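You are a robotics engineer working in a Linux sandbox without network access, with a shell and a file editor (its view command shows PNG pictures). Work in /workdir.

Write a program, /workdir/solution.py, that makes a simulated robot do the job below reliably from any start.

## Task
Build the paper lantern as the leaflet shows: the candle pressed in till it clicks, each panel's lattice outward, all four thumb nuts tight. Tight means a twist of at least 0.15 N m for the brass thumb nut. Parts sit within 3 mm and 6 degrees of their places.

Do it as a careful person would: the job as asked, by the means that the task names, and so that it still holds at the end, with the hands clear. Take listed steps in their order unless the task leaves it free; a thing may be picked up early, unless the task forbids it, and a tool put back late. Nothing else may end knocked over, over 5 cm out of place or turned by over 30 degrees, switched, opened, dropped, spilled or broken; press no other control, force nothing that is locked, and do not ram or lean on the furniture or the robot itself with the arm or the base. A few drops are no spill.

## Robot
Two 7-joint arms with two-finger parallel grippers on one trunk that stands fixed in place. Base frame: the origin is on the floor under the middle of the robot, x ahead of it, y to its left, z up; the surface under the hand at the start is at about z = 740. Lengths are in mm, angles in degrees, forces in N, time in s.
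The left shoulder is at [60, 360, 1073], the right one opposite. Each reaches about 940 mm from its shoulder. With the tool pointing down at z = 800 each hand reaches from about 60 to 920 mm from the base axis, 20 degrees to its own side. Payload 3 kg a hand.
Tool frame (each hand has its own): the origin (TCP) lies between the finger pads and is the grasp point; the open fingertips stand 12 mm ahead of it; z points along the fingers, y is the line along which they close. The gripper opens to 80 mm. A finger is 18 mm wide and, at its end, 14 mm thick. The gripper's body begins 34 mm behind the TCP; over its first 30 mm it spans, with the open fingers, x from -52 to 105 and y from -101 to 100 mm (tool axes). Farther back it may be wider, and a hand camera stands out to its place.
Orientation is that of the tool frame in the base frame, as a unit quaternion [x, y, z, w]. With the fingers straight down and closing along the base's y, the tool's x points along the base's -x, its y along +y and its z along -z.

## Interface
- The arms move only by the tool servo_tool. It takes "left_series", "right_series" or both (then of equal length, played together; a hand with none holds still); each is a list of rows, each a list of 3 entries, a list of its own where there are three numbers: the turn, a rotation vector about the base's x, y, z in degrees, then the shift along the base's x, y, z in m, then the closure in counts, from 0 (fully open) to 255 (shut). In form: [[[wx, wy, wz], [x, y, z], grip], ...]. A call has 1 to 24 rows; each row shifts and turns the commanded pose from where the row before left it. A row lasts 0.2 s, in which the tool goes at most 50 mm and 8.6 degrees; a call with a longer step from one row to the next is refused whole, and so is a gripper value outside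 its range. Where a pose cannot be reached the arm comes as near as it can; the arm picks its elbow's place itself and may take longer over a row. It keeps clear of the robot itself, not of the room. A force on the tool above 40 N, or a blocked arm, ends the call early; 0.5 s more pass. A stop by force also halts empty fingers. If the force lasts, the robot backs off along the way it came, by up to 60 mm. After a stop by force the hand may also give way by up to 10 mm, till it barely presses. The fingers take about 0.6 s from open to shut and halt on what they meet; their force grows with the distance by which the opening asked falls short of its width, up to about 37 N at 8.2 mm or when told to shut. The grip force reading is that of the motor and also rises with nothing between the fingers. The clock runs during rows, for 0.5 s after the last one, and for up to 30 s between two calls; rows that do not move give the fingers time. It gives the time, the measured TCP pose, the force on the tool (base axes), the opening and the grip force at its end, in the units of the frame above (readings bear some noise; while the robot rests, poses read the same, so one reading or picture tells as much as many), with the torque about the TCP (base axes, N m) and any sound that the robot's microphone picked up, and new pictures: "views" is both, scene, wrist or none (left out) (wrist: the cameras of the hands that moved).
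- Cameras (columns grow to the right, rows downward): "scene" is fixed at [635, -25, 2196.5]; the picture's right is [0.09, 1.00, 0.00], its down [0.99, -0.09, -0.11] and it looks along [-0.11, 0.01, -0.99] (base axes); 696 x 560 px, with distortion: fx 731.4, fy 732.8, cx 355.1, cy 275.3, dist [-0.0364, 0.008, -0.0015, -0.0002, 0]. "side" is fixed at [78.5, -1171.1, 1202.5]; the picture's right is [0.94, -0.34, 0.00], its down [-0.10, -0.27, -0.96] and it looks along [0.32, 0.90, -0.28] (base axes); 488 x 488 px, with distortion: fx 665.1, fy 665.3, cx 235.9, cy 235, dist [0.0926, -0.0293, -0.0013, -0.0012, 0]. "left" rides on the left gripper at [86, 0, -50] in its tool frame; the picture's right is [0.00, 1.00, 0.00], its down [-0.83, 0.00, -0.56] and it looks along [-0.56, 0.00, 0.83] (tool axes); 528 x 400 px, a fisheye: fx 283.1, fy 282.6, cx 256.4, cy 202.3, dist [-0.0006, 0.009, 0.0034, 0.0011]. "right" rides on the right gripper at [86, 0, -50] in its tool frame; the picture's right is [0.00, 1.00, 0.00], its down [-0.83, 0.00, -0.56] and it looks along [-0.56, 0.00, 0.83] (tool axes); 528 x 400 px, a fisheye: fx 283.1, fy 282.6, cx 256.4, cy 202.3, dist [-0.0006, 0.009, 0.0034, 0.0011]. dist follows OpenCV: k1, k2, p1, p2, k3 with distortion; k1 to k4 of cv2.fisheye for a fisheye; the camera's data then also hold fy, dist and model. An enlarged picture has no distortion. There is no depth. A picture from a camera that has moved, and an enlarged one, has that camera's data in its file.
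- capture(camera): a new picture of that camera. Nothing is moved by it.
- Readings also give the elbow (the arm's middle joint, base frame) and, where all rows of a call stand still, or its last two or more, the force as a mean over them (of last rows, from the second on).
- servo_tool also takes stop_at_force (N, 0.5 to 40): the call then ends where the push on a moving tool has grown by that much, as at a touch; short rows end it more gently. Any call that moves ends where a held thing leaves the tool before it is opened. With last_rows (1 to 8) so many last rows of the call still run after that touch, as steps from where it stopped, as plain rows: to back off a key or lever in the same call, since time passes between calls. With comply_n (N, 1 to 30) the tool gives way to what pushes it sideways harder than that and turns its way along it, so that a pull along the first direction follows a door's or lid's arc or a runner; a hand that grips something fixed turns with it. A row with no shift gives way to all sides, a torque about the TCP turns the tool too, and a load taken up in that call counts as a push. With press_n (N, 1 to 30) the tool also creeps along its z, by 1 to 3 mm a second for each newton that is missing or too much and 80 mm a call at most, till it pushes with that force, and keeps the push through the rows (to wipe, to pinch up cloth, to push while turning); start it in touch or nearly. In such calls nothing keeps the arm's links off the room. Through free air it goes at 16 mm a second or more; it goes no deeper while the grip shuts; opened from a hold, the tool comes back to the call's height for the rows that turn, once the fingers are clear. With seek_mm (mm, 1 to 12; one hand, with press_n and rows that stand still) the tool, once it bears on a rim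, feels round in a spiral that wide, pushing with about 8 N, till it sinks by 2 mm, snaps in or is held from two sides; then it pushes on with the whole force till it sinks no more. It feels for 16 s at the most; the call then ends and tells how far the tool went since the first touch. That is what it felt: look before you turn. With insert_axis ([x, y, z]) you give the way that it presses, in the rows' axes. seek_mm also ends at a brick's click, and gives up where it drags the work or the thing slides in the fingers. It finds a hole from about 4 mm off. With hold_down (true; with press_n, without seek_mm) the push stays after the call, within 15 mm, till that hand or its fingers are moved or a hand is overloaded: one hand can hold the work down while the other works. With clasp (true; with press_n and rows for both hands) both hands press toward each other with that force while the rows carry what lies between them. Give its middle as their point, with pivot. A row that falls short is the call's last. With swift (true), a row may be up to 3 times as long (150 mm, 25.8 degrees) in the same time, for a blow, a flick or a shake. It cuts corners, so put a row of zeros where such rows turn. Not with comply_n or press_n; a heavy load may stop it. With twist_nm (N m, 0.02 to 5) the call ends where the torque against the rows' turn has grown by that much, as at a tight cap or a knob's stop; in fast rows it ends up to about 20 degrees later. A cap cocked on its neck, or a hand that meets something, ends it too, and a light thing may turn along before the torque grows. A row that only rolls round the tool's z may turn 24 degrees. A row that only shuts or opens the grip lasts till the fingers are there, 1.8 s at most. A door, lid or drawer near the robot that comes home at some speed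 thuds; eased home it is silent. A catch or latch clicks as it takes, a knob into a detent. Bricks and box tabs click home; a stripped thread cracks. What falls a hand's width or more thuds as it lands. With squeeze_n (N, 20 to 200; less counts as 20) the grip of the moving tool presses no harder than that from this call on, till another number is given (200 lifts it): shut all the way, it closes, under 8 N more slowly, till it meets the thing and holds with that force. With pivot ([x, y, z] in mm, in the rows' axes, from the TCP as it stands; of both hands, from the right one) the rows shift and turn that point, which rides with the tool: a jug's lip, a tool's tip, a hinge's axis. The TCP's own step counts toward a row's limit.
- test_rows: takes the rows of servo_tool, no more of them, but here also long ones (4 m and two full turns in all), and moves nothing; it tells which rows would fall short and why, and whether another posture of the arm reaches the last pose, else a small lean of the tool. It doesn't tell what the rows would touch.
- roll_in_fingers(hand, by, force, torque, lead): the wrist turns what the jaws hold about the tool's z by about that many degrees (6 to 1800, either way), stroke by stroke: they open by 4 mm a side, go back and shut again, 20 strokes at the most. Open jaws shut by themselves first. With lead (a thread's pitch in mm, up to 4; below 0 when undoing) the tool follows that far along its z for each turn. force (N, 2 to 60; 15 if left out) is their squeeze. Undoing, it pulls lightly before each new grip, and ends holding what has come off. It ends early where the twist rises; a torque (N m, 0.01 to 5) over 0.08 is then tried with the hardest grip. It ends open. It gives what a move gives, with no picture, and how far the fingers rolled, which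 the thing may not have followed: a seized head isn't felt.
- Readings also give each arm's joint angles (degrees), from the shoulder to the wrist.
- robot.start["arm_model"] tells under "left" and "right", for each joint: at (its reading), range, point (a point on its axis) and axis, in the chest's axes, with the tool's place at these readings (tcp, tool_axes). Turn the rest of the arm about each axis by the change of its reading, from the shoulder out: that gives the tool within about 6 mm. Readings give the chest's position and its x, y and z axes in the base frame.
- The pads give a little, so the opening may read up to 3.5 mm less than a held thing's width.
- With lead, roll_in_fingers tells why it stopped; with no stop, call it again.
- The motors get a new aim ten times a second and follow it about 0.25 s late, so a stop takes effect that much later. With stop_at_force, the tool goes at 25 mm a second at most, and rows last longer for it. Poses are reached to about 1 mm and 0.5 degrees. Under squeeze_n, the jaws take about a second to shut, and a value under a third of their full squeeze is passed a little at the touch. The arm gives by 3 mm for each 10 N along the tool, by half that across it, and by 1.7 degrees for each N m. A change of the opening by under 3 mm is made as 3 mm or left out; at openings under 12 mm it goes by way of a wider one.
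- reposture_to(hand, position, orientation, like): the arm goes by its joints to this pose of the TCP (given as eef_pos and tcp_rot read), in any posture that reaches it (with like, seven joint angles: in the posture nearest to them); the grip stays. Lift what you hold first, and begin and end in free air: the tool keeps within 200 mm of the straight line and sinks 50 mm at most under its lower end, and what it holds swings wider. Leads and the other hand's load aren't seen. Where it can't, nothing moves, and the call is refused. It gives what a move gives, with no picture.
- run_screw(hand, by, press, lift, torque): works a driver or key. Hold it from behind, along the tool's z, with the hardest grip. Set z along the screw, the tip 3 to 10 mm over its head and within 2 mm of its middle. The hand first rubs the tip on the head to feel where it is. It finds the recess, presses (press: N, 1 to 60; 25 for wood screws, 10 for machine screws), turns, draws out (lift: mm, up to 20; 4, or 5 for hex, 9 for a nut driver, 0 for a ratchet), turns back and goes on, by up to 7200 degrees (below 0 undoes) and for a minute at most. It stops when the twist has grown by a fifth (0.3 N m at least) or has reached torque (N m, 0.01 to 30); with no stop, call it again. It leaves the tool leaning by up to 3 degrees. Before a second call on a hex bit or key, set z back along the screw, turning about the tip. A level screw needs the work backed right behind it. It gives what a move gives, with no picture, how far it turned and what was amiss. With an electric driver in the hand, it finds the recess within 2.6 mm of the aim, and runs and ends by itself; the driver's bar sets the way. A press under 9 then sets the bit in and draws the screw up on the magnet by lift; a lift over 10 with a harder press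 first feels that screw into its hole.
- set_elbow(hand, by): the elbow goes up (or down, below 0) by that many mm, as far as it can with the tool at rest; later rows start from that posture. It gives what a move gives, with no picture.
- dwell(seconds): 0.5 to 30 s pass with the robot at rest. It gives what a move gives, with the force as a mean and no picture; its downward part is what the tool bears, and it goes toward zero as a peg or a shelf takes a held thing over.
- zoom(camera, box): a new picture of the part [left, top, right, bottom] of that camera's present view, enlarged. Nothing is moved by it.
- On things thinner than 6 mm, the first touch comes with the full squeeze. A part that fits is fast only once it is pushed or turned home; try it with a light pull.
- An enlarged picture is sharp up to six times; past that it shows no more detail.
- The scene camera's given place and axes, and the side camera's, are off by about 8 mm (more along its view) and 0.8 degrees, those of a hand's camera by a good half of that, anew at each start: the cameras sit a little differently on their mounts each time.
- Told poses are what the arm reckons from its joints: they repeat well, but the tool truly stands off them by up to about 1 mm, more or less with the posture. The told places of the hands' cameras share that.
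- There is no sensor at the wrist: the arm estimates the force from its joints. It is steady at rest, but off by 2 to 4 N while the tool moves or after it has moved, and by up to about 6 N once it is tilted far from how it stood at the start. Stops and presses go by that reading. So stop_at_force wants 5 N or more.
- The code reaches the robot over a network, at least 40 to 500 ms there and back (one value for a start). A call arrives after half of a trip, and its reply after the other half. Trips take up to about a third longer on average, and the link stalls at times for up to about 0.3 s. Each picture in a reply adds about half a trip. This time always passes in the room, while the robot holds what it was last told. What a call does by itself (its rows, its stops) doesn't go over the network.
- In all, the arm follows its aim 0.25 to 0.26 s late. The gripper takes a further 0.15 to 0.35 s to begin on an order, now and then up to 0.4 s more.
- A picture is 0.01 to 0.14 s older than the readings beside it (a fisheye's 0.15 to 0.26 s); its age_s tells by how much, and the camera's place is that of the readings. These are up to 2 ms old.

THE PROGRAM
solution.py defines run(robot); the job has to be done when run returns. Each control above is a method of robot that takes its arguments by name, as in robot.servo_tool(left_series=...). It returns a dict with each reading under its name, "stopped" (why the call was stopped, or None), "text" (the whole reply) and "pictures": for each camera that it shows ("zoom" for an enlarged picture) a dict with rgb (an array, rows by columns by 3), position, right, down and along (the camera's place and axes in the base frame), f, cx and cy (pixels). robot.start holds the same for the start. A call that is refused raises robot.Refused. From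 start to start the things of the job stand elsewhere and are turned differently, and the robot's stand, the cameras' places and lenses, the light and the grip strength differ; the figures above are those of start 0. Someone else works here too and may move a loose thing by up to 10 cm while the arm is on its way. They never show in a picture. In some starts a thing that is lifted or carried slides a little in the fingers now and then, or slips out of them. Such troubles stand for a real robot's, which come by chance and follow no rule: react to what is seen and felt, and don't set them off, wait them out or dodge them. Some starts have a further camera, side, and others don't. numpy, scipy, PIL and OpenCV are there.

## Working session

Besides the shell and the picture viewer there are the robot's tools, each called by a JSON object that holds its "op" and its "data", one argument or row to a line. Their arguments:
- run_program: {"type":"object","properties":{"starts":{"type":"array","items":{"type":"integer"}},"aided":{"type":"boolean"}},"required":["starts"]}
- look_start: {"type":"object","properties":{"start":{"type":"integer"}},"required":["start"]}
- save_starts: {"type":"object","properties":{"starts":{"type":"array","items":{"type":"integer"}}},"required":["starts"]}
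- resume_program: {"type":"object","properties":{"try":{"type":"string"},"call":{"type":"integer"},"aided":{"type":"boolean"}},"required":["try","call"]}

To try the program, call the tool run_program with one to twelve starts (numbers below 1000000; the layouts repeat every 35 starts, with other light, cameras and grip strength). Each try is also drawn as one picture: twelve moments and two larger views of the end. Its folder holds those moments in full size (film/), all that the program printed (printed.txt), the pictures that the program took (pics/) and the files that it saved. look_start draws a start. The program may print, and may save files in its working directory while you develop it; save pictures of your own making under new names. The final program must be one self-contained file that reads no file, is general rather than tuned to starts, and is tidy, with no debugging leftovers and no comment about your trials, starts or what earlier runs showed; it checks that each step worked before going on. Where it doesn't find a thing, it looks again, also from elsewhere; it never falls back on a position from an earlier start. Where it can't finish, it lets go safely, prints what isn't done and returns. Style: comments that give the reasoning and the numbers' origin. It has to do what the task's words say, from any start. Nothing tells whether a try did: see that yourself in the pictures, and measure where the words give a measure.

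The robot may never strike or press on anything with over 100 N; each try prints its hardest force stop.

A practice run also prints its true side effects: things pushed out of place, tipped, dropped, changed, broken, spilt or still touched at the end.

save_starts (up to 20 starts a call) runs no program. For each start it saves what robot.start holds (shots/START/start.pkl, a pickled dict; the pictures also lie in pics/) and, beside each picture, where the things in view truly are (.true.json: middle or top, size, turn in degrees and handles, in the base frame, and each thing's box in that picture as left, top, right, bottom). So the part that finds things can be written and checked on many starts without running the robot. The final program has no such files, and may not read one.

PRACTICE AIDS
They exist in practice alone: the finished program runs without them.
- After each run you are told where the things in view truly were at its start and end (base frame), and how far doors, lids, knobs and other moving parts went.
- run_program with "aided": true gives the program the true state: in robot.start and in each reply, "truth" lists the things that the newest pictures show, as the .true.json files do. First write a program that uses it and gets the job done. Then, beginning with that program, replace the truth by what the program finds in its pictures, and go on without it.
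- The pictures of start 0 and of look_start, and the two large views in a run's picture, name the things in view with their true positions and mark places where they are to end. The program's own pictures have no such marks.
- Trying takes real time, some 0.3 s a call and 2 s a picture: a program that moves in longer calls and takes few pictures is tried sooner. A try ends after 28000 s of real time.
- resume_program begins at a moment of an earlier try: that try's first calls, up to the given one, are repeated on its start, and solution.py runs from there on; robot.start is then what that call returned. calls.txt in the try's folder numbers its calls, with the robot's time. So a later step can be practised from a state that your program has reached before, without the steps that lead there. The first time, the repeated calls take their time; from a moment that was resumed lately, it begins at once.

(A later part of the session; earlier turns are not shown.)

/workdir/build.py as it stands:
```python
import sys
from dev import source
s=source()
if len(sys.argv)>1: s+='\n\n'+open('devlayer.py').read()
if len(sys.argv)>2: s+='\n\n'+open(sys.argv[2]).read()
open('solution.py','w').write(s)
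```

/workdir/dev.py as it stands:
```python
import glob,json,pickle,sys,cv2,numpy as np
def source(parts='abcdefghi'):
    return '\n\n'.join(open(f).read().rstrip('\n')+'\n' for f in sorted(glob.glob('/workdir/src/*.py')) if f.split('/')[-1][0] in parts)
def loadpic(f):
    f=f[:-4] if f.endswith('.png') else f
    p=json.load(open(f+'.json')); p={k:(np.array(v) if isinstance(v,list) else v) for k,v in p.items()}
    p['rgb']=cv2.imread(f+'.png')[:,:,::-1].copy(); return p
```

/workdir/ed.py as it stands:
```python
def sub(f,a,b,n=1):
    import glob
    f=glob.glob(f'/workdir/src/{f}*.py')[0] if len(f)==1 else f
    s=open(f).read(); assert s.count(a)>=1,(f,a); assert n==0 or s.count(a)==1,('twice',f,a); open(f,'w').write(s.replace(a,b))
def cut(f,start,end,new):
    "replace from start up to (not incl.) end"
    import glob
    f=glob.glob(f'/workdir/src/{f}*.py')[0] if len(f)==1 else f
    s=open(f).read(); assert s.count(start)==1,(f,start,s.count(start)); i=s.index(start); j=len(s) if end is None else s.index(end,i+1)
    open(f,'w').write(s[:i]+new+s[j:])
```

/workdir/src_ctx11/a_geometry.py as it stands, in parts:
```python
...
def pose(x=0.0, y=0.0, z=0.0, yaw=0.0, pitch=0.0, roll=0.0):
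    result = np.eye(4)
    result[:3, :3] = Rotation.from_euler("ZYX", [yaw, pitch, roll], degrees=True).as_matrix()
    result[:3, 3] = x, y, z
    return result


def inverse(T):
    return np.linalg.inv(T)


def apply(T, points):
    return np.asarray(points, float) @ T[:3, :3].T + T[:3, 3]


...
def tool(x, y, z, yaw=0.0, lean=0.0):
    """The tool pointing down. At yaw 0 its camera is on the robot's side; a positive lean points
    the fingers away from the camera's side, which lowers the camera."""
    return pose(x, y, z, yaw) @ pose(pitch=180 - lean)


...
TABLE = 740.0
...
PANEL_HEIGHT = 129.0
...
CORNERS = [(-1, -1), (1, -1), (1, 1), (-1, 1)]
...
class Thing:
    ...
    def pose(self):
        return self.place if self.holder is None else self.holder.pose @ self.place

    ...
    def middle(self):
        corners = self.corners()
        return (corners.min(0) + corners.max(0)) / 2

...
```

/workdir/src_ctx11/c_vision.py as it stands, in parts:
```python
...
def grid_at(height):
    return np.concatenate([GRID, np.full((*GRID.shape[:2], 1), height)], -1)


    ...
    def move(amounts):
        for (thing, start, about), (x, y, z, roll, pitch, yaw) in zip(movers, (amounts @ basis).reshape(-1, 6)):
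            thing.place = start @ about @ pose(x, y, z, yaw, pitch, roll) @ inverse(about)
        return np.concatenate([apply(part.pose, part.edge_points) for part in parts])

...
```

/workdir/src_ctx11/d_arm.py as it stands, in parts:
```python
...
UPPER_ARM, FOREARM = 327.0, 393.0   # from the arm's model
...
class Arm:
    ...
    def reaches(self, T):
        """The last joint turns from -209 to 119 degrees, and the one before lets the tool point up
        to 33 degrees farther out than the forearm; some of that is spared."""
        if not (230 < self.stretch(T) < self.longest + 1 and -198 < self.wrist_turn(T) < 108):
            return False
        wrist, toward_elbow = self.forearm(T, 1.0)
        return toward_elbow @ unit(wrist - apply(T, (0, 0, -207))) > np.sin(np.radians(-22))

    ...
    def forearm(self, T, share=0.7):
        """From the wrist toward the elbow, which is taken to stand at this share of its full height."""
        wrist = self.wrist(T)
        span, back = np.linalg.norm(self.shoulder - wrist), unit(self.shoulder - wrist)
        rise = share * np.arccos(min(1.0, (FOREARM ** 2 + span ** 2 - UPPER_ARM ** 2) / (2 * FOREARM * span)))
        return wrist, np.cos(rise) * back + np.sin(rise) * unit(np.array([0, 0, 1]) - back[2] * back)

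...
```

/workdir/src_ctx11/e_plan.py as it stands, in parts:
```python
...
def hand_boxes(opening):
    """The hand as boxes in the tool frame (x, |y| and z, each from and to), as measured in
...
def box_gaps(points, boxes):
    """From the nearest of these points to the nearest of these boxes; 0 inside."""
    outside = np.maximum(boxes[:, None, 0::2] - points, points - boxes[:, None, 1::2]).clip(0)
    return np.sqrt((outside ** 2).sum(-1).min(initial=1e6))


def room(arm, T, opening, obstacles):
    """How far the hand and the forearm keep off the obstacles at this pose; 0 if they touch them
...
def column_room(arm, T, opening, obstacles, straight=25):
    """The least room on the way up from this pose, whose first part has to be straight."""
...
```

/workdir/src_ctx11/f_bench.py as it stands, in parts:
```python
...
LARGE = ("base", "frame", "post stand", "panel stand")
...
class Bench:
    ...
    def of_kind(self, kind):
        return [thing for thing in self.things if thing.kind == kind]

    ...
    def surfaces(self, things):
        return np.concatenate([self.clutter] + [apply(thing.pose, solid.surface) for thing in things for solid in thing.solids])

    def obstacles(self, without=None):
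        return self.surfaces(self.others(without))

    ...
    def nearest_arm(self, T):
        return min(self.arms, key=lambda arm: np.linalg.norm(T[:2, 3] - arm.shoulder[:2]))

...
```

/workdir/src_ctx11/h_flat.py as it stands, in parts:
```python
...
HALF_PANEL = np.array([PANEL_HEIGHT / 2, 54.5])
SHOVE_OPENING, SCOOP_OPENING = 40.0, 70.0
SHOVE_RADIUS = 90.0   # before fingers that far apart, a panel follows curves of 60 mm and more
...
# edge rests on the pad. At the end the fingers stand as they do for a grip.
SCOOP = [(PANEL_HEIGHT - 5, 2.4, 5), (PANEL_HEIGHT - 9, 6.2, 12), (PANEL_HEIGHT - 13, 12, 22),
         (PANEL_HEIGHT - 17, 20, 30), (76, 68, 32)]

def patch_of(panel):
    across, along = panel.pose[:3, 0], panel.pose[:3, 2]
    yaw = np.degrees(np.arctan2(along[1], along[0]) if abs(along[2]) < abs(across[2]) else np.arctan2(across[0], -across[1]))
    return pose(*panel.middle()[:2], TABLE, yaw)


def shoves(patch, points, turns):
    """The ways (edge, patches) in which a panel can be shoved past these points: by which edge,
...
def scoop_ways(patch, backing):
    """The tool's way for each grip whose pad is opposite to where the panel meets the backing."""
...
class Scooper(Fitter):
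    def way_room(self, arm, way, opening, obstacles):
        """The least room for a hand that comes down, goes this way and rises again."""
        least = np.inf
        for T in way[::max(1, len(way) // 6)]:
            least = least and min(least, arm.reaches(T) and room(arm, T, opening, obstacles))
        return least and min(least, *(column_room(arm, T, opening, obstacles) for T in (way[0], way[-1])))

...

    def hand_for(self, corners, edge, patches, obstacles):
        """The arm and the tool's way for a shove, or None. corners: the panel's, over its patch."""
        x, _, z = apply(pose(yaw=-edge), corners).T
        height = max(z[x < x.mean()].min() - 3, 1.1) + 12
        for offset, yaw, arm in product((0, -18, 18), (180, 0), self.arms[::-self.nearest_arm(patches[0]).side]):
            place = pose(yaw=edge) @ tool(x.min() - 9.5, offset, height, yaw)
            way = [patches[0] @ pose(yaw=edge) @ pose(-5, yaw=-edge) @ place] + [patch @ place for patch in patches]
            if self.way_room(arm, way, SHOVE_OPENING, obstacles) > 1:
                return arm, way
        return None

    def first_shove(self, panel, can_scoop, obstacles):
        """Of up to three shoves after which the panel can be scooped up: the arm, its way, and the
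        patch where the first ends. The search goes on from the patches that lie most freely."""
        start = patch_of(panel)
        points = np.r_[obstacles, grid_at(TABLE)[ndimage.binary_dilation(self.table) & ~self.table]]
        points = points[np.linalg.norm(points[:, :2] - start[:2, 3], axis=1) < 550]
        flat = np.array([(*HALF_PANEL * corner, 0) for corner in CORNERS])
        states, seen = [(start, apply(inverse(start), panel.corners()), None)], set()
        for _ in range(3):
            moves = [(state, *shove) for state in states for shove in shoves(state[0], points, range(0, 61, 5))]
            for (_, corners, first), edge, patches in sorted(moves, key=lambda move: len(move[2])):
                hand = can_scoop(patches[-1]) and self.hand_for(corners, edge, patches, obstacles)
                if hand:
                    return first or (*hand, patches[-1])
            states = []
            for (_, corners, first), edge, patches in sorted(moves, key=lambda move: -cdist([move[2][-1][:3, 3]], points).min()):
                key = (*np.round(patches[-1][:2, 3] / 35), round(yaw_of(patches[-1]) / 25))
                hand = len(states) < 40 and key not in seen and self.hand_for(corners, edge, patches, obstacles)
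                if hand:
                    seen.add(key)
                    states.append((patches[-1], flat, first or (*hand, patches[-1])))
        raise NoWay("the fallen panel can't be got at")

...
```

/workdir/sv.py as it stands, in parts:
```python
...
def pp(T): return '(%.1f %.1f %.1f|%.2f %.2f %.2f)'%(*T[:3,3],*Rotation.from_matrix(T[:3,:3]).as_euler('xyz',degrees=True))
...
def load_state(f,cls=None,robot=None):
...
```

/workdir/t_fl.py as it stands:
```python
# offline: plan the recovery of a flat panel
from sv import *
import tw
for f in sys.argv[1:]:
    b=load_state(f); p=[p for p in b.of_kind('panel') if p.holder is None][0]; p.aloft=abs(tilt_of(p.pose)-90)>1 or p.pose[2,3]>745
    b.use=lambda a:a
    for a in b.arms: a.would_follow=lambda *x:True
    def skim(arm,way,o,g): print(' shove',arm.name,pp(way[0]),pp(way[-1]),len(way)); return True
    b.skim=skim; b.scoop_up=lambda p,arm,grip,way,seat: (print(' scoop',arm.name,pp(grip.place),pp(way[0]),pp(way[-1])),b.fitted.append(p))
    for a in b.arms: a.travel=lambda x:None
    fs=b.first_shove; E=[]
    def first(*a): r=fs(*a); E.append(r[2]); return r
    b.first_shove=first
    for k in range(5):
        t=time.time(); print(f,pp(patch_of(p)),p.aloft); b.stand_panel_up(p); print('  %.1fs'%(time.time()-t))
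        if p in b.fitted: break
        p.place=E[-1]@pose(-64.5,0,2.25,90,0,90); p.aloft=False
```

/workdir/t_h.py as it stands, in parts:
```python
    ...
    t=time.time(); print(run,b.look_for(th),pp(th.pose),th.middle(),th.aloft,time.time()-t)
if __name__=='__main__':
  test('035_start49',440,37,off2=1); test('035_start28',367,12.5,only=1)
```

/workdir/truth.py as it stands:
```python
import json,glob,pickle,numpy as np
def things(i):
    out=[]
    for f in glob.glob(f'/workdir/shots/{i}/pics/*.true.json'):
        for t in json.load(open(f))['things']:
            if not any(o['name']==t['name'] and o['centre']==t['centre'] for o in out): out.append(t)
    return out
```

```bash
cd /workdir && cat > t_fd.py <<'EOF'
from sv import *
import tw
def topview(b,extra=[],name='m.png',S=1.1):
    im=np.full((int(800*S),int(1300*S),3),255,np.uint8)
    P=lambda p:(int((650-p[1])*S),int((1100-p[0])*S))
    g=grid_at(TABLE)
    for p in g[b.table][::1]: im[min(max(P(p)[1],0),im.shape[0]-1),min(max(P(p)[0],0),im.shape[1]-1)]=(0,200,0)
    for p in b.clutter: cv2.circle(im,P(p),1,(200,0,200),-1)
    for t in b.things:
        h=cv2.convexHull(np.array([P(c) for c in t.corners()],np.int32)); cv2.polylines(im,[h],True,(0,0,0),1); cv2.putText(im,t.kind,P(t.middle()),0,0.35,(0,0,200))
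    for T,c in extra:
        cv2.polylines(im,[np.array([P(q) for q in apply(T,[(*HALF_PANEL*k,0) for k in CORNERS])],np.int32)],True,c,1)
    cv2.imwrite(name,im)
if __name__=='__main__':
  f=sys.argv[1]
  b=load_state(f); p=[p for p in b.of_kind('panel') if p.holder is None][0]
  start=patch_of(p); obstacles=b.obstacles(p)
  points = np.r_[obstacles, grid_at(TABLE)[ndimage.binary_dilation(b.table) & ~b.table]]
  M=list(shoves(start,points,range(0,61,5))); print(len(M),[(e,len(w)) for e,w in M])
  corners=apply(inverse(start),p.corners())
  H=[b.hand_for(corners,e,w,obstacles) for e,w in M]; print(sum(h is not None for h in H))
  topview(b,[(w[-1],(255,0,0) if h else (200,200,200)) for (e,w),h in zip(M,H)])
  for t in b.things: print(t.kind,pp(t.pose))
EOF
python3 t_fd.py runs/042_start22/flat.pkl
```

```text
130 [(0, 2), (0, 7), (0, 13), (0, 20), (0, 26), (0, 3), (0, 8), (0, 14), (0, 21), (0, 25), (0, 4), (0, 9), (0, 15), (0, 22), (0, 25), (0, 5), (0, 10), (0, 16), (0, 23), (0, 25), (0, 6), (0, 11), (0, 17), (0, 24), (0, 25), (0, 7), (0, 12), (0, 18), (0, 25), (0, 26), (0, 8), (0, 13), (0, 19), (0, 25), (0, 9), (0, 14), (0, 20), (0, 25), (0, 10), (0, 15), (0, 21), (0, 25), (0, 11), (0, 16), (0, 22), (0, 25), (0, 12), (0, 17), (0, 23), (0, 25), (0, 13), (0, 18), (0, 24), (0, 26), (0, 6), (0, 12), (0, 19), (0, 27), (0, 2), (0, 7), (0, 13), (0, 20), (0, 28), (0, 3), (0, 8), (0, 14), (0, 21), (0, 30), (0, 4), (0, 9), (0, 15), (0, 22), (0, 32), (0, 5), (0, 10), (0, 16), (0, 23), (0, 34), (0, 6), (0, 11), (0, 14), (0, 7), (0, 12), (0, 13), (0, 8), (0, 13), (0, 9), (0, 13), (0, 10), (0, 12), (0, 11), (0, 12), (0, 12), (0, 13), (0, 13), (90, 2), (90, 7), (90, 11), (90, 6), (90, 10), (90, 2), (90, 7), (90, 10), (90, 3), (90, 8), (90, 10), (90, 4), (90, 9), (90, 10), (270, 2),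 (270, 7), (270, 10), (270, 3), (270, 8), (270, 10), (270, 4), (270, 9), (270, 10), (270, 5), (270, 10), (270, 6), (270, 9), (270, 7), (270, 9), (270, 8), (270, 6), (270, 10), (270, 2), (270, 7), (270, 9)]
0
base (425.0 -20.5 740.0|0.00 0.00 -45.77)
post stand (697.8 -155.0 740.0|0.00 0.00 11.32)
post (339.7 -19.4 770.0|0.16 0.03 -46.44)
post (509.8 -21.4 770.0|-0.11 -0.09 134.32)
post (426.0 64.6 770.0|-0.11 0.11 -135.17)
post (423.4 -105.4 770.0|0.13 -0.12 44.16)
panel stand (570.2 219.7 740.0|0.00 0.00 -75.55)
panel (382.0 -62.3 770.0|0.37 0.00 -45.77)
panel (532.4 -23.6 742.2|-90.00 0.00 -59.94)
panel (589.9 224.6 748.0|1.91 0.00 -75.54)
panel (383.2 22.5 770.0|-0.08 0.00 -135.66)
frame (582.1 438.2 740.0|0.00 0.00 4.67)
candle (424.5 -20.7 772.5|0.61 -0.04 119.23)
nut (807.6 -347.6 740.0|0.00 0.00 5.41)
nut (690.9 -270.2 740.0|0.00 0.00 -8.52)
nut (524.4 -264.4 740.0|0.00 0.00 -0.10)
nut (469.5 -204.5 740.0|0.00 0.00 0.40)
```

View /workdir/m.png

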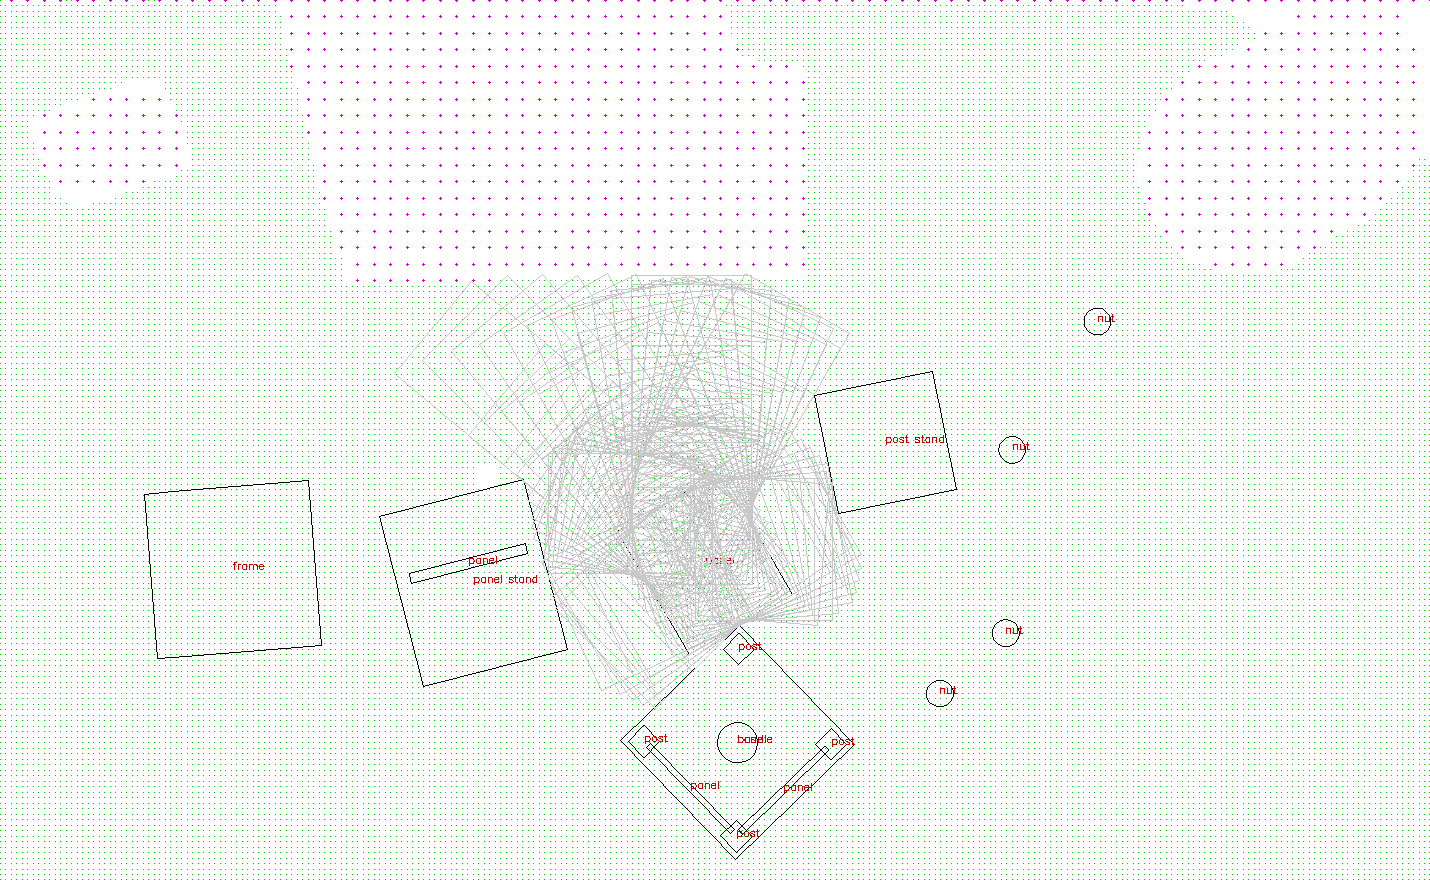

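```bash
cd /workdir && cat > t_x.py <<'EOF'
from sv import *
b=load_state(sys.argv[1]); p=[p for p in b.of_kind('panel') if p.holder is None][0]
start=patch_of(p); obstacles=b.obstacles(p); corners=apply(inverse(start),p.corners())
for edge in (0,90,180,270):
    x,_,z=apply(pose(yaw=-edge),corners).T; height=max(z[x<x.mean()].min()-3,1.1)+12
    for off in (0,-18,18,-36,36):
      for yaw in (180,0):
        T=start@pose(yaw=edge)@tool(x.min()-9.5,off,height,yaw)
        loc=apply(inverse(T),obstacles); loc[:,1]=abs(loc[:,1])
        print(edge,off,yaw,pp(T),[(a.reaches(T),round(room(a,T,40,obstacles),1),round(column_room(a,T,40,obstacles),1)) for a in b.arms],[round(box_gaps(loc,bx[None])) for bx in hand_boxes(40)])
EOF
python3 t_x.py runs/042_start22/flat.pkl | sed 's/np.float64//g; s/np.True_/T/g; s/np.False_/F/g'
```

```text
0 0 180 (524.1 -28.3 753.1|180.00 0.00 30.06) [(T, 0.0, 0.0), (T, 0.0, 0.0)] [0, 1, 0, 0, 0, 0, 67, 25, 7, 0]
0 0 0 (524.1 -28.3 753.1|-180.00 0.00 -149.94) [(T, 0.0, 0.0), (T, 0.0, 0.0)] [0, 1, 0, 0, 0, 0, 16, 6, 25, 0]
0 -18 180 (533.1 -43.9 753.1|180.00 0.00 30.06) [(T, 0.0, 0.0), (T, 0.0, 0.0)] [0, 1, 0, 0, 0, 0, 67, 26, 8, 0]
0 -18 0 (533.1 -43.9 753.1|-180.00 0.00 -149.94) [(T, 0.0, 0.0), (T, 0.0, 0.0)] [0, 1, 0, 0, 0, 0, 15, 1, 25, 0]
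0 18 180 (515.1 -12.8 753.1|180.00 0.00 30.06) [(T, 0.0, 0.0), (T, 0.0, 0.0)] [3, 1, 4, 0, 0, 0, 67, 25, 7, 0]
0 18 0 (515.1 -12.8 753.1|-180.00 0.00 -149.94) [(T, 0.0, 0.0), (T, 0.0, 0.0)] [3, 1, 4, 0, 0, 0, 3, 3, 25, 0]
0 -36 180 (542.2 -59.5 753.1|180.00 0.00 30.06) [(T, 0.0, 0.0), (T, 0.0, 0.0)] [3, 2, 0, 0, 0, 0, 71, 35, 12, 0]
0 -36 0 (542.2 -59.5 753.1|-180.00 0.00 -149.94) [(T, 0.0, 0.0), (T, 0.0, 0.0)] [3, 2, 0, 0, 0, 0, 15, 1, 26, 0]
0 36 180 (506.1 2.8 753.1|180.00 0.00 30.06) [(T, 0.0, 0.0), (T, 0.0, 0.0)] [0, 1, 0, 0, 0, 0, 68, 28, 7, 0]
0 36 0 (506.1 2.8 753.1|-180.00 0.00 -149.94) [(T, 0.0, 0.0), (T, 0.0, 0.0)] [0, 1, 0, 0, 0, 0, 0, 0, 25, 0]
90 0 180 (620.2 -46.7 753.1|180.00 0.00 120.06) [(T, 0.0, 0.0), (T, 0.0, 0.0)] [53, 57, 52, 51, 38, 35, 54, 54, 27, 3]
90 0 0 (620.2 -46.7 753.1|180.00 0.00 -59.94) [(T, 0.0, 0.0), (False, 0.0, 0.0)] [53, 57, 52, 51, 38, 35, 32, 52, 39, 3]
90 -18 180 (635.8 -37.6 753.1|180.00 0.00 120.06) [(T, 0.0, 0.0), (T, 0.0, 0.0)] [54, 57, 52, 51, 42, 35, 72, 72, 27, 21]
90 -18 0 (635.8 -37.6 753.1|180.00 0.00 -59.94) [(T, 0.0, 0.0), (False, 0.0, 0.0)] [54, 57, 52, 51, 42, 35, 32, 52, 55, 21]
90 18 180 (604.7 -55.7 753.1|180.00 0.00 120.06) [(T, 0.0, 0.0), (T, 0.0, 0.0)] [56, 59, 54, 52, 34, 33, 36, 36, 27, 0]
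90 18 0 (604.7 -55.7 753.1|180.00 0.00 -59.94) [(T, 0.0, 0.0), (False, 0.0, 0.0)] [56, 59, 54, 52, 34, 33, 32, 52, 23, 0]
90 -36 180 (651.4 -28.6 753.1|180.00 0.00 120.06) [(T, 0.0, 0.0), (T, 0.0, 0.0)] [58, 61, 55, 52, 46, 40, 89, 90, 29, 39]
90 -36 0 (651.4 -28.6 753.1|180.00 0.00 -59.94) [(T, 0.0, 0.0), (False, 0.0, 0.0)] [58, 61, 55, 52, 46, 40, 32, 52, 72, 39]
90 36 180 (589.1 -64.7 753.1|180.00 0.00 120.06) [(T, 0.0, 0.0), (T, 0.0, 0.0)] [53, 57, 52, 48, 30, 31, 18, 18, 27, 0]
90 36 0 (589.1 -64.7 753.1|180.00 0.00 -59.94) [(T, 0.0, 0.0), (False, 0.0, 0.0)] [53, 57, 52, 48, 30, 31, 32, 52, 13, 0]
180 0 180 (652.2 45.8 753.1|-180.00 0.00 -149.94) [(T, 0.0, 0.0), (T, (4.4), (4.4))] [85, 86, 81, 72, 25, 28, 46, 32, 78, 66]
180 0 0 (652.2 45.8 753.1|180.00 0.00 30.06) [(T, 0.0, 0.0), (T, (4.4), (4.4))] [85, 86, 81, 72, 25, 28, 94, 103, 85, 66]
180 -18 180 (643.2 61.4 753.1|-180.00 0.00 -149.94) [(T, 0.0, 0.0), (T, (8.9), (8.9))] [68, 69, 64, 55, 10, 10, 46, 32, 63, 48]
180 -18 0 (643.2 61.4 753.1|180.00 0.00 30.06) [(T, 0.0, 0.0), (T, (8.9), (8.9))] [68, 69, 64, 55, 10, 10, 78, 88, 84, 48]
180 18 180 (661.2 30.2 753.1|-180.00 0.00 -149.94) [(T, 0.0, 0.0), (T, (4.3), (4.3))] [98, 99, 93, 84, 33, 38, 46, 33, 95, 77]
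180 18 0 (661.2 30.2 753.1|180.00 0.00 30.06) [(T, 0.0, 0.0), (T, (4.3), (4.3))] [98, 99, 93, 84, 33, 38, 109, 105, 85, 77]
180 -36 180 (634.2 77.0 753.1|-180.00 0.00 -149.94) [(T, 0.0, 0.0), (T, 0.0, 0.0)] [51, 52, 46, 37, 0, 0, 48, 34, 48, 30]
180 -36 0 (634.2 77.0 753.1|180.00 0.00 30.06) [(T, 0.0, 0.0), (T, 0.0, 0.0)] [51, 52, 46, 37, 0, 0, 62, 75, 68, 30]
180 36 180 (670.3 14.6 753.1|-180.00 0.00 -149.94) [(T, (7.7), (7.7)), (T, (8.8), (8.8))] [81, 82, 76, 67, 21, 29, 52, 40, 97, 77]
180 36 0 (670.3 14.6 753.1|180.00 0.00 30.06) [(T, (7.7), (7.7)), (T, (8.8), (8.8))] [81, 82, 76, 67, 21, 29, 100, 97, 71, 77]
270 0 180 (556.1 64.1 753.1|-180.00 0.00 -59.94) [(T, 0.0, 0.0), (False, 0.0, 0.0)] [42, 43, 38, 29, 16, 9, 55, 54, 32, 3]
270 0 0 (556.1 64.1 753.1|180.00 0.00 120.06) [(T, 0.0, 0.0), (T, 0.0, 0.0)] [42, 43, 38, 29, 16, 9, 34, 54, 37, 3]
270 -18 180 (540.5 55.1 753.1|-180.00 0.00 -59.94) [(T, 0.0, 0.0), (False, 0.0, 0.0)] [25, 25, 22, 12, 12, 9, 38, 36, 35, 0]
270 -18 0 (540.5 55.1 753.1|180.00 0.00 120.06) [(T, 0.0, 0.0), (T, 0.0, 0.0)] [25, 25, 22, 12, 12, 9, 34, 54, 19, 0]
270 18 180 (571.7 73.1 753.1|-180.00 0.00 -59.94) [(T, 0.0, 0.0), (False, 0.0, 0.0)] [56, 60, 54, 46, 16, 9, 73, 72, 30, 4]
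270 18 0 (571.7 73.1 753.1|180.00 0.00 120.06) [(T, 0.0, 0.0), (T, 0.0, 0.0)] [56, 60, 54, 46, 16, 9, 34, 54, 55, 4]
270 -36 180 (525.0 46.1 753.1|-180.00 0.00 -59.94) [(T, 0.0, 0.0), (False, 0.0, 0.0)] [7, 8, 7, 0, 0, 0, 21, 18, 30, 0]
270 -36 0 (525.0 46.1 753.1|180.00 0.00 120.06) [(T, 0.0, 0.0), (T, 0.0, 0.0)] [7, 8, 7, 0, 0, 0, 37, 47, 1, 0]
270 36 180 (587.3 82.2 753.1|-180.00 0.00 -59.94) [(T, 0.0, 0.0), (False, (1.9), 0.0)] [52, 55, 49, 46, 17, 11, 89, 90, 24, 2]
270 36 0 (587.3 82.2 753.1|180.00 0.00 120.06) [(T, 0.0, 0.0), (T, (1.9), (1.9))] [52, 55, 49, 46, 17, 11, 34, 36, 71, 2]
```

```bash
cd /workdir && cat > t_x.py <<'EOF'
from sv import *
b=load_state(sys.argv[1]); p=[p for p in b.of_kind('panel') if p.holder is None][0]
start=patch_of(p); obstacles=b.obstacles(p)
backing=b.surfaces([t for t in b.things if t.kind in LARGE]); backing=backing[backing[:,2]<744]
for end in (0,180):
    x,y,_=apply(inverse(start@pose(yaw=end)),backing).T; a=(abs(y)<54.5)&(x>0); n=x[a].min(initial=1e3); print(end,n,y[a&(x<n+3)])
print([pp(g.place) for g in SCOOP_GRIPS])
def parts(arm,T,o):
    wrist,te=arm.forearm(T); al=np.clip((obstacles-wrist)@te,0,FOREARM); d=np.linalg.norm(obstacles-wrist-np.outer(al,te),axis=1)
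    fork=cdist(arm.fork(T),obstacles).min()-arm.fork_radius
    loc=apply(inverse(T),obstacles); loc[:,1]=abs(loc[:,1])
    return int(arm.reaches(T)),round(d.min()-75),round(al[d.argmin()]),round(fork),round(box_gaps(loc,hand_boxes(o)))
for g,way in scoop_ways(start,backing):
    print(pp(g.place))
    for T in way: print('  ',pp(T),[parts(a,T,70) for a in b.arms])
EOF
python3 t_x.py runs/042_start22/flat.pkl | sed 's/np.float64//g; s/np.True_/T/g; s/np.False_/F/g'; cat e22.py | head -70
```

```text
0 1000.0 []
180 64.75770357510794 [-4.55 -2.12 -2.12]
['(0.0 0.0 114.0|180.00 0.00 180.00)', '(0.0 0.0 114.0|180.00 0.00 -0.00)', '(-15.0 0.0 114.0|180.00 0.00 180.00)', '(-15.0 0.0 114.0|180.00 0.00 -0.00)', '(15.0 0.0 114.0|180.00 0.00 180.00)', '(15.0 0.0 114.0|180.00 0.00 -0.00)', '(-30.0 0.0 114.0|180.00 0.00 180.00)', '(30.0 0.0 114.0|180.00 0.00 -0.00)']
(0.0 0.0 114.0|180.00 0.00 180.00)
   (619.9 27.1 757.4|175.00 0.00 -59.94) [(1, -5, 18, 7, 6), (0, 43, 0, 6, 6)]
   (610.2 21.5 757.4|175.00 0.00 -59.94) [(1, -11, 7, 4, 0), (0, 36, 0, 3, 0)]
   (608.5 20.5 765.2|168.00 0.00 -59.94) [(1, 12, 26, 28, 0), (0, 55, 0, 28, 0)]
   (608.3 20.4 776.2|158.00 0.00 -59.94) [(1, 37, 66, 67, 10), (0, 56, 0, 57, 10)]
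   (608.0 20.2 787.9|150.00 0.00 -59.94) [(1, 47, 104, 99, 19), (0, 57, 0, 60, 19)]
   (577.7 2.7 836.7|148.00 0.00 -59.94) [(1, 86, 64, 121, 0), (0, 99, 0, 98, 0)]
(0.0 0.0 114.0|180.00 0.00 -0.00)
   (619.9 27.1 757.4|-175.00 0.00 120.06) [(1, -5, 18, 7, 6), (1, 43, 0, 6, 6)]
   (610.2 21.5 757.4|-175.00 0.00 120.06) [(1, -11, 7, 4, 0), (1, 36, 0, 3, 0)]
   (608.5 20.5 765.2|-168.00 0.00 120.06) [(1, 12, 26, 28, 0), (1, 55, 0, 28, 0)]
   (608.3 20.4 776.2|-158.00 0.00 120.06) [(1, 37, 66, 67, 10), (1, 56, 0, 57, 10)]
   (608.0 20.2 787.9|-150.00 0.00 120.06) [(1, 47, 104, 99, 19), (1, 57, 0, 60, 19)]
   (577.7 2.7 836.7|-148.00 0.00 120.06) [(1, 86, 64, 121, 0), (1, 99, 0, 98, 0)]
def run(robot):
    b=load_state('/workdir/runs/044_start80/step370.pkl',Spy(robot)); a=b.arms[0]; a.closure=255
    home=tool(*a.aim[:2,3],930,tool_yaw(a.aim))
    def tr():
        L=truth(robot,'right','nut'); L=[t for t in L if np.linalg.norm(np.subtract(t['centre'][:2],home[:2,3]))<20]; print(L)
    def steps(tag,n=9,by=-4):
        R=[]
        for _ in range(n):
            a.follow([turned(a.aim,by)]); l=turn_between(a.aim,a.hand.pose)[2]; q=a.joints[6]; t=a.torque[2]
            T=told_pose(robot.capture(camera='right')['pictures']['right'])@inverse(MOUNT) if _ in(3,n-1) else None
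            R.append((t,l,q,np.nan if T is None else turn_between(a.aim,T)[2]))
        R=np.array(R); print(tag,'\n T',R[:,0],'\n lag',R[:,1],'\n dq',np.diff(R[:,2]),'\n cam',R[[3,-1],3])
    def back():
        a.open_to(37); a.travel(a.across(a.aim,home,np.zeros(2))); a.steer_to(home,tolerance=.6); print('q',a.joints,tool_yaw(a.hand.pose))
    print(a.roll(720,.25),tool_yaw(a.aim),a.joints); tr(); back()
    print('rest',[robot.dwell(seconds=.5)['right_ft_torque'][2] for _ in range(4)])
    steps('air'); back(); a.open_to(0,squeeze_n=200); steps('loose'); back()
    for k in range(2):
        print(a.roll(720,.25),tool_yaw(a.aim),a.joints); back()
    tr(); steps('air'); back(); a.open_to(0,squeeze_n=200); steps('tight',18); back(); tr()
    a.open_to(0,squeeze_n=200); steps('tight2',9); back(); tr(); print(ST['calls'])
```

```bash
cd /workdir && cat ed.py && python3 - <<'EOF'
from ed import *
sub('h','SHOVE_OPENING, SCOOP_OPENING = 40.0, 70.0','SHOVE_OPENING, SCOOP_OPENING = 40.0, 56.0')
sub('h','''(PANEL_HEIGHT - 5, 2.4, 5), (PANEL_HEIGHT - 9, 6.2, 12), (PANEL_HEIGHT - 13, 12, 22),
         (PANEL_HEIGHT - 17, 20, 30), (76, 68, 32)]''','''(PANEL_HEIGHT - 5, 2.9, 7), (PANEL_HEIGHT - 9, 6.2, 13), (PANEL_HEIGHT - 13, 12, 22),
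         (PANEL_HEIGHT - 17, 20, 30), (78, 65, 36)]''')
cut('h','    def hand_for(','    def first_shove(','''    def hand_for(self, surface, edge, patches, obstacles):
        """The arm and the tool's way for a shove, or None. surface: the panel's, over its patch.
        The hand may lean over the panel; leaning back, the fingertips would climb onto it."""
        x, _, z = apply(pose(yaw=-edge), surface).T
        height = max(z[x < x.mean()].min() - 1.5, 2.6)
        arms = self.arms[::-self.nearest_arm(patches[0]).side]
        for lean, offset, yaw, arm in product((0, 15, 30), (0, -18, 18), (180, 0), arms):
            place = pose(yaw=edge) @ pose(x.min(), offset, height, pitch=lean) @ tool(-9.5, 0, 10.5, yaw)
            way = [patches[0] @ pose(yaw=edge) @ pose(-5, yaw=-edge) @ place] + [patch @ place for patch in patches]
            if (self.way_room(arm, way, SHOVE_OPENING, obstacles) > 1
                    and room(arm, way[0], SHOVE_OPENING, apply(patches[0], surface)) > 0):
                return arm, way
        return None

''')
sub('h','''        states, seen = [(start, apply(inverse(start), panel.corners()), None)], set()''','''        states, seen = [(start, apply(inverse(start) @ panel.pose, panel.edge_points), None)], set()''')
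sub('h','''            for (_, corners, first), edge, patches in sorted(moves, key=lambda move: len(move[2])):
                hand = can_scoop(patches[-1]) and self.hand_for(corners,''','''            for (_, surface, first), edge, patches in sorted(moves, key=lambda move: len(move[2])):
                hand = can_scoop(patches[-1]) and self.hand_for(surface,''')
sub('h','for (_, corners, first), edge, patches in sorted(moves, key=lambda move: -cdist','for (_, surface, first), edge, patches in sorted(moves, key=lambda move: -cdist')
sub('h','key not in seen and self.hand_for(corners,','key not in seen and self.hand_for(surface,')
EOF
python3 t_x.py runs/042_start22/flat.pkl | sed 's/np.float64//g; s/np.True_/T/g; s/np.False_/F/g' | tail -7; time python3 t_fl.py runs/042_start22/flat.pkl runs/044_start85/step364.pkl; ls runs/044_start8[0-2]/*.pkl
```

```text
def sub(f,a,b,n=1):
    import glob
    f=glob.glob(f'/workdir/src/{f}*.py')[0] if len(f)==1 else f
    s=open(f).read(); assert s.count(a)>=1,(f,a); assert n==0 or s.count(a)==1,('twice',f,a); open(f,'w').write(s.replace(a,b))
def cut(f,start,end,new):
    "replace from start up to (not incl.) end"
    import glob
    f=glob.glob(f'/workdir/src/{f}*.py')[0] if len(f)==1 else f
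    s=open(f).read(); assert s.count(start)==1,(f,start,s.count(start)); i=s.index(start); j=len(s) if end is None else s.index(end,i+1)
    open(f,'w').write(s[:i]+new+s[j:])
(0.0 0.0 114.0|180.00 0.00 -0.00)
   (626.4 30.9 758.2|-173.00 0.00 120.06) [(1, 3, 32, 17, 15), (1, 54, 0, 16, 15)]
   (616.7 25.2 758.2|-173.00 0.00 120.06) [(1, -1, 20, 12, 4), (1, 46, 0, 11, 4)]
   (614.7 24.1 764.2|-167.00 0.00 120.06) [(1, 16, 38, 34, 7), (1, 56, 0, 33, 7)]
   (613.9 23.6 773.6|-158.00 0.00 120.06) [(1, 36, 74, 69, 16), (1, 53, 0, 55, 16)]
   (613.3 23.3 784.4|-150.00 0.00 120.06) [(1, 43, 113, 94, 21), (1, 54, 0, 59, 21)]
   (586.1 7.6 831.2|-144.00 0.00 120.06) [(1, 80, 99, 130, 12), (1, 87, 0, 87, 12)]
runs/042_start22/flat.pkl (588.2 8.7 740.0|0.00 0.00 30.06) False
 scoop left (0.0 0.0 114.0|180.00 0.00 -0.00) (626.4 30.9 758.2|-173.00 0.00 120.06) (586.1 7.6 831.2|-144.00 0.00 120.06)
  0.3s
runs/044_start85/step364.pkl (519.2 -8.9 740.0|0.00 0.00 -77.37) True
runs/044_start80/step101.pkl
runs/044_start80/step135.pkl
runs/044_start80/step158.pkl
runs/044_start80/step185.pkl
runs/044_start80/step212.pkl
runs/044_start80/step235.pkl
runs/044_start80/step269.pkl
runs/044_start80/step293.pkl
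runs/044_start80/step323.pkl
runs/044_start80/step352.pkl
runs/044_start80/step370.pkl
runs/044_start80/step42.pkl
runs/044_start81/state215.pkl
runs/044_start81/state949.pkl
runs/044_start81/step1034.pkl
runs/044_start81/step104.pkl
runs/044_start81/step1050.pkl
runs/044_start81/step113.pkl
runs/044_start81/step199.pkl
runs/044_start81/step227.pkl
runs/044_start81/step316.pkl
runs/044_start81/step350.pkl
runs/044_start81/step376.pkl
runs/044_start81/step402.pkl
runs/044_start81/step42.pkl
runs/044_start81/step425.pkl
runs/044_start81/step450.pkl
runs/044_start81/step539.pkl
runs/044_start81/step574.pkl
runs/044_start81/step603.pkl
runs/044_start81/step629.pkl
runs/044_start81/step655.pkl
runs/044_start81/step678.pkl
runs/044_start81/step832.pkl
runs/044_start81/step84.pkl
runs/044_start81/step874.pkl
runs/044_start81/step937.pkl
runs/044_start81/step961.pkl
runs/044_start82/state223.pkl
runs/044_start82/step126.pkl
runs/044_start82/step146.pkl
runs/044_start82/step178.pkl
runs/044_start82/step211.pkl
runs/044_start82/step235.pkl
runs/044_start82/step260.pkl
runs/044_start82/step283.pkl
runs/044_start82/step84.pklTraceback (most recent call last):
  File "/workdir/t_fl.py", line 15, in <module>
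    t=time.time(); print(f,pp(patch_of(p)),p.aloft); b.stand_panel_up(p); print('  %.1fs'%(time.time()-t))
                                                     ~~~~~~~~~~~~~~~~^^^
  File "<string>", line 2260, in stand_panel_up
  File "/workdir/t_fl.py", line 12, in first
    def first(*a): r=fs(*a); E.append(r[2]); return r
                     ~~^^^^
  File "<string>", line 2225, in first_shove
tw.NoWay: the fallen panel can't be got at

real	0m9.438s
user	0m9.551s
sys	0m0.072s
```

```bash
cd /workdir && cat go.sh x_resume.py devlayer.py lg.sh; ./go.sh 042_start22/flat panel 3; python3 t_fd.py runs/044_start85/step364.pkl | tail -19
```

```text
#!/bin/bash
# go.sh STATE KIND [N] : resume build that goes on from a saved state till N (4) of KIND are fitted
cat > /tmp/e.py <<X
def run(robot):
    b=load_state('/workdir/runs/$1.pkl',Spy(robot)); ST['job']=b; $4
    step=dict(post=b.fit_post,panel=b.fit_panel,nut=b.fit_nut,frame=b.fit_frame,candle=b.fit_candle)['$2']
    try: b.attempt(step,lambda:b.count('$2')>=${3:-4},4)
    except Exception: print(traceback.format_exc()[-500:])
    print(b.count('$2'),ST['calls'])
X
cat x_resume.py /tmp/e.py > /tmp/x.py; python3 build.py dev /tmp/x.py
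def load_state(f,robot):
    D=pickle.load(open(f,'rb')); b=Lantern(robot); T=[]
    for k,p,h,ho,fi in D['things']:
        t=Thing(k,p); t.home=h; T.append(t)
    for t,(k,p,h,ho,fi) in zip(T,D['things']):
        t.holder=None if ho is None else (T[ho] if isinstance(ho,int) else [a.hand for a in b.arms if a.name==ho][0])
        if fi: b.fitted.append(t)
    for t,al in zip(T,D.get('aloft',[])): t.aloft=al
    for t in T:
        if t.holder is None: t.home=t.place
    b.way_made=True; b.things=T; b.base=b.of_kind('base')[0]
    for a,(m,bal,aim,cl,lens) in zip(b.arms,D['arms']):
        a.mount.pose=m; a.balance=bal; a.closure=cl; a.lens=Lens.__new__(Lens); vars(a.lens).update(lens)
    b.clutter,b.table,b.field,b.work_spot,b.panels_sorted=D['clutter'].astype(float),D['table'],D['field'],D['work'],D['sorted']; b.calibrated=b.surveyed=True
    h=np.zeros(GRID.shape[:2]); np.maximum.at(h,cell_at(b.clutter),b.clutter[:,2]-740); b.raise_clutter(D['heights']>0 if 'heights' in D else ndimage.binary_opening(ndimage.maximum_filter(h,3)>0,np.ones((10,10))))
    return b
def truth(robot,cam,name):
    T=robot.capture(camera=cam)['truth']
    if isinstance(T,dict): T=sum(T.values(),[])
    return [t for t in T if name in t['name']]
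import time,traceback,functools,pickle,warnings
warnings.simplefilter('ignore')
np.set_printoptions(precision=2,suppress=True,linewidth=250)
LOG=open('log.txt','w',buffering=1); ST=dict(calls=0,t=0,depth=0,n=0,job=None)
def log(*a): print(f"{ST['calls']:4d} {ST['t']:6.0f}"+'  '*ST['depth'],*a,file=LOG)
def pp(T):
    e=Rotation.from_matrix(T[:3,:3]).as_euler('ZYX',degrees=True)
    return '(%.1f %.1f %.1f|%.1f %.1f %.1f)'%(*T[:3,3],*e)
def sh(x):
    if isinstance(x,Seat): return 'seat'+pp(x.pose)
    if isinstance(x,Thing): return x.kind+pp(x.pose)
    if isinstance(x,Arm): return x.name
    if isinstance(x,Grip): return f'grip{pp(x.place)}c{x.cost:.1f}'
    if isinstance(x,np.ndarray): return pp(x) if x.shape==(4,4) else (str(x) if x.size<17 else '')
    if isinstance(x,tuple): return ' '.join(sh(y) for y in x)
    if isinstance(x,(float,np.floating)): return f'{x:.2f}'
    if isinstance(x,(int,str,bool,np.bool_,np.integer)) or x is None: return str(x)
    return ''
def draw(view,things):
    im=np.clip(view.rgb,0,255).astype(np.uint8)[:,:,::-1].copy()
    for t in things:
        if not len(t.edge_points): continue
        T=t.pose; P=apply(T,t.edge_points); G=t.edge_tangents@T[:3,:3].T
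        e=find_edges(view,P,G,things,0.8)
        if e is None: continue
        for (u,v),w in zip(view.project(P[e[0]]),e[4]): cv2.circle(im,(int(round(u)),int(round(v))),0 if view.lens.focal[0]<500 else 1,(255,255,0) if w>0 else (255,0,255),-1)
    return im
def traced(f,name,enter=False):
    @functools.wraps(f)
    def g(*a,**k):
        if enter: log('>',name,*[sh(x) for x in a]); ST['depth']+=1
        try: r=f(*a,**k)
        except Setback as e:
            if not getattr(e,'told',0): log('!!',name,e); e.told=1
            raise
        finally:
            if enter: ST['depth']-=1
        if not enter or r is not None: log(name,*[sh(x) for x in a if not enter],'=>',sh(r))
        return r
    return g
for c,names in ((Bench,'survey view_fingertips calibrate find_again find_anywhere look_for identify'),(Fitter,'make_way grasp put lower release move_aside tip_up look_over'),(Lantern,'stand_post_up stand_panel_up scoop_up first_shove skim place_base fit_candle press_candle fit_post fit_panel fit_frame fit_nut tighten finish')):
    for n in names.split():
        if hasattr(c,n): setattr(c,n,traced(getattr(c,n),n,True))
for c,names in ((Fitter,'plan line_up gauge_load choose_work_spot feel_for_stud'),(Arm,'sink_to reposture'),(Arm,'twist_in_steps'),(Lantern,'bears_twist')):
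    for n in names.split(): setattr(c,n,traced(getattr(c,n),n))
for n in 'groove_turn wick_turn lattice_turn hunt'.split(): globals()[n]=traced(globals()[n],n)
_search=search
def search(views,group,others,where):
    for r in _search(views,group,others,where): log('search',sh(group[0]),f'{r:.2f}'); yield r
_fit=fit
def fit(views,unknowns,things,span,parts=None):
    before=[u[0].pose for u in unknowns]; r=_fit(views,unknowns,things,span,parts)
    P=parts or [u[0] for u in unknowns]; tag=''
    if r[0]<.7 and r.max()<.9 or r[0]<.55 and P[0].kind!='panel' or ST.get('all'):
        tag=f"f{ST['calls']}_{ST['n']}"; ST['n']+=1; cv2.imwrite(tag+'.jpg',draw(views[-1],list({id(t):t for t in [*P,*things]}.values())))
    log('fit',len(views),' '.join(f'{p.kind}:{s:.2f}' for p,s in zip(P,r) if s>0 or p is P[0]),'|',' '.join(u[0].kind+pp(inverse(b)@u[0].pose) for u,b in list(zip(unknowns,before))[:4]),tag)
    return r
_steer=Arm.steer_to
def steer_to(s,target,point=(0,0,0),tolerance=0.35):
    c=ST['calls']; _steer(s,target,point,tolerance); log('steer',ST['calls']-c,'miss',apply(target,point)-apply(s.hand.pose,point),'lag',s.aim[:3,3]-s.hand.pose[:3,3],'q7',s.reply[s.name+'_joint angles'][6],round(s.wrist_turn(s.aim)),'stretch',round(s.stretch(s.aim)))
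Arm.steer_to=steer_to
class Spy:
    def __init__(s,r): s._r=r; s.start=r.start; s.Refused=r.Refused
    def __getattr__(s,n):
        f=getattr(s._r,n)
        def g(**k):
            r=f(**k); ST['calls']+=1; ST['t']=r.get('time_s',ST['t'])
            if n=='test_rows':
                if any('fall short' in key for key in r): log('test_rows',r['text'][:300].replace('\n',' '))
            elif n=='roll_in_fingers': h=k['hand']; log('roll',r['stopped'],r.get('fingers rolled'),r.get('strokes'),r[h+'_eef_pos'],'F',r[h+'_ft_force'],'T',r[h+'_ft_torque'],r.get('heard'))
            elif (r.get('stopped') and 'stop_at_force' not in k) or r.get('heard'): log('STOP',r.get('stopped'),'heard',r.get('heard'))
            elif r.get('stopped'): h='left' if 'left_series' in k else 'right'; log('touch',r['stopped'][:18],'' if 'changed by as much' in r['stopped'] else r['stopped'],'F',r[h+'_ft_force'],'T',r[h+'_ft_torque'],'o',r[h+'_opening'])
            if 0: h='left' if 'left_series' in k else 'right'; log('shut',r[h+'_opening'],r[h+'_finger_force'])
            return r
        return g
_init=Lantern.__init__
def init(s,r): _init(s,r); ST['job']=s
Lantern.__init__=init
_run=run
def run(robot):
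    t=time.time()
    try: _run(Spy(robot))
    except Exception: log(traceback.format_exc()); print(traceback.format_exc()[-600:])
    for th in ST['job'].things: log('end',sh(th))
    for a in ST['job'].arms: log('mount',pp(inverse(MOUNT)@a.mount.pose))
    print(f"real {time.time()-t:.0f}s cpu {time.process_time():.0f}s sim {ST['t']:.0f}s calls {ST['calls']}")

_lf=Bench.look_for
def lf(s,thing):
    dump(s,f"state{ST['calls']}.pkl"); return _lf(s,thing)
Bench.look_for=lf
def dump(s,f):
    D=dict(things=[(t.kind,t.place,t.home,s.things.index(t.holder) if t.holder in s.things else (None if t.holder is None else [a.name for a in s.arms if a.hand is t.holder][0]),t in s.fitted) for t in s.things],aloft=[t.aloft for t in s.things],
      arms=[(a.mount.pose,a.balance,a.aim,a.closure,vars(a.lens)) for a in s.arms],clutter=s.clutter.astype(np.float32),heights=s.heights.astype(np.float32),table=s.table,field=s.field,work=s.work_spot,sorted=s.panels_sorted,
      grip=s.grip and (s.grip.place,s.grip.width),origin=s.origin and (s.origin.place,s.things.index(s.origin.holder) if s.origin.holder else None))
    pickle.dump(D,open(f,'wb'))
_attempt=Lantern.attempt
def attempt(s,step,done,tries):
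    def st():
        if s.surveyed: dump(s,f"step{ST['calls']}.pkl"); log('joints',*[np.round(a.joints).astype(int) for a in s.arms])
        step()
    return _attempt(s,st,done,tries)
Lantern.attempt=attempt
_open=Arm.open_to
def open_to(s,w,**k):
    _open(s,w,**k)
    if w==0: log('shut',s.opening,s.reply[s.name+'_finger_force'])
Arm.open_to=open_to
#!/bin/bash
# lg.sh RUN [regex] : compact log
grep -E "${2:-!!|> fit_|plan|identify|> look_for|tip_up|move_aside|stand_|STOP|gauge_load|sink_to|line_up}" runs/$1/log.txt | sed 's/  */ /g' | cut -c1-${3:-170}
43 [(90, 7), (90, 13), (90, 20), (90, 33), (90, 8), (90, 14), (90, 21), (90, 34), (90, 9), (90, 15), (90, 22), (90, 10), (90, 16), (90, 23), (90, 11), (90, 17), (90, 24), (90, 7), (90, 12), (90, 18), (90, 25), (90, 8), (90, 13), (90, 19), (90, 26), (90, 9), (90, 14), (90, 20), (90, 10), (90, 21), (90, 15), (90, 11), (90, 16), (90, 22), (90, 12), (90, 17), (90, 23), (90, 13), (90, 18), (90, 24), (90, 6), (90, 12), (90, 32)]
0
base (429.7 -94.8 740.0|0.00 0.00 -140.66)
post stand (712.4 -223.2 740.0|0.00 0.00 22.98)
post (344.9 -86.4 770.0|-0.11 -0.00 -50.42)
post (513.9 -103.1 770.0|0.04 0.06 129.24)
post (438.4 -10.1 770.0|-0.13 0.00 -140.84)
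post (421.3 -179.8 770.0|-0.05 -0.05 39.46)
panel stand (588.9 143.1 740.0|0.00 0.00 -79.44)
panel (505.2 53.7 754.0|83.69 12.45 11.26)
panel (569.4 139.8 748.0|-1.82 0.00 -79.54)
panel (608.5 146.6 748.0|2.13 0.00 -80.16)
panel (391.6 -48.4 770.0|0.02 0.00 -140.89)
frame (530.5 370.7 740.0|0.00 0.00 -45.40)
candle (430.2 -94.4 772.5|-0.27 0.10 -20.66)
nut (586.9 -188.8 740.0|0.00 0.00 5.67)
nut (755.1 -363.1 740.0|0.00 0.00 5.81)
nut (537.7 -314.0 740.0|0.00 0.00 3.69)
nut (861.6 -411.1 740.0|0.00 0.00 -7.79)
```

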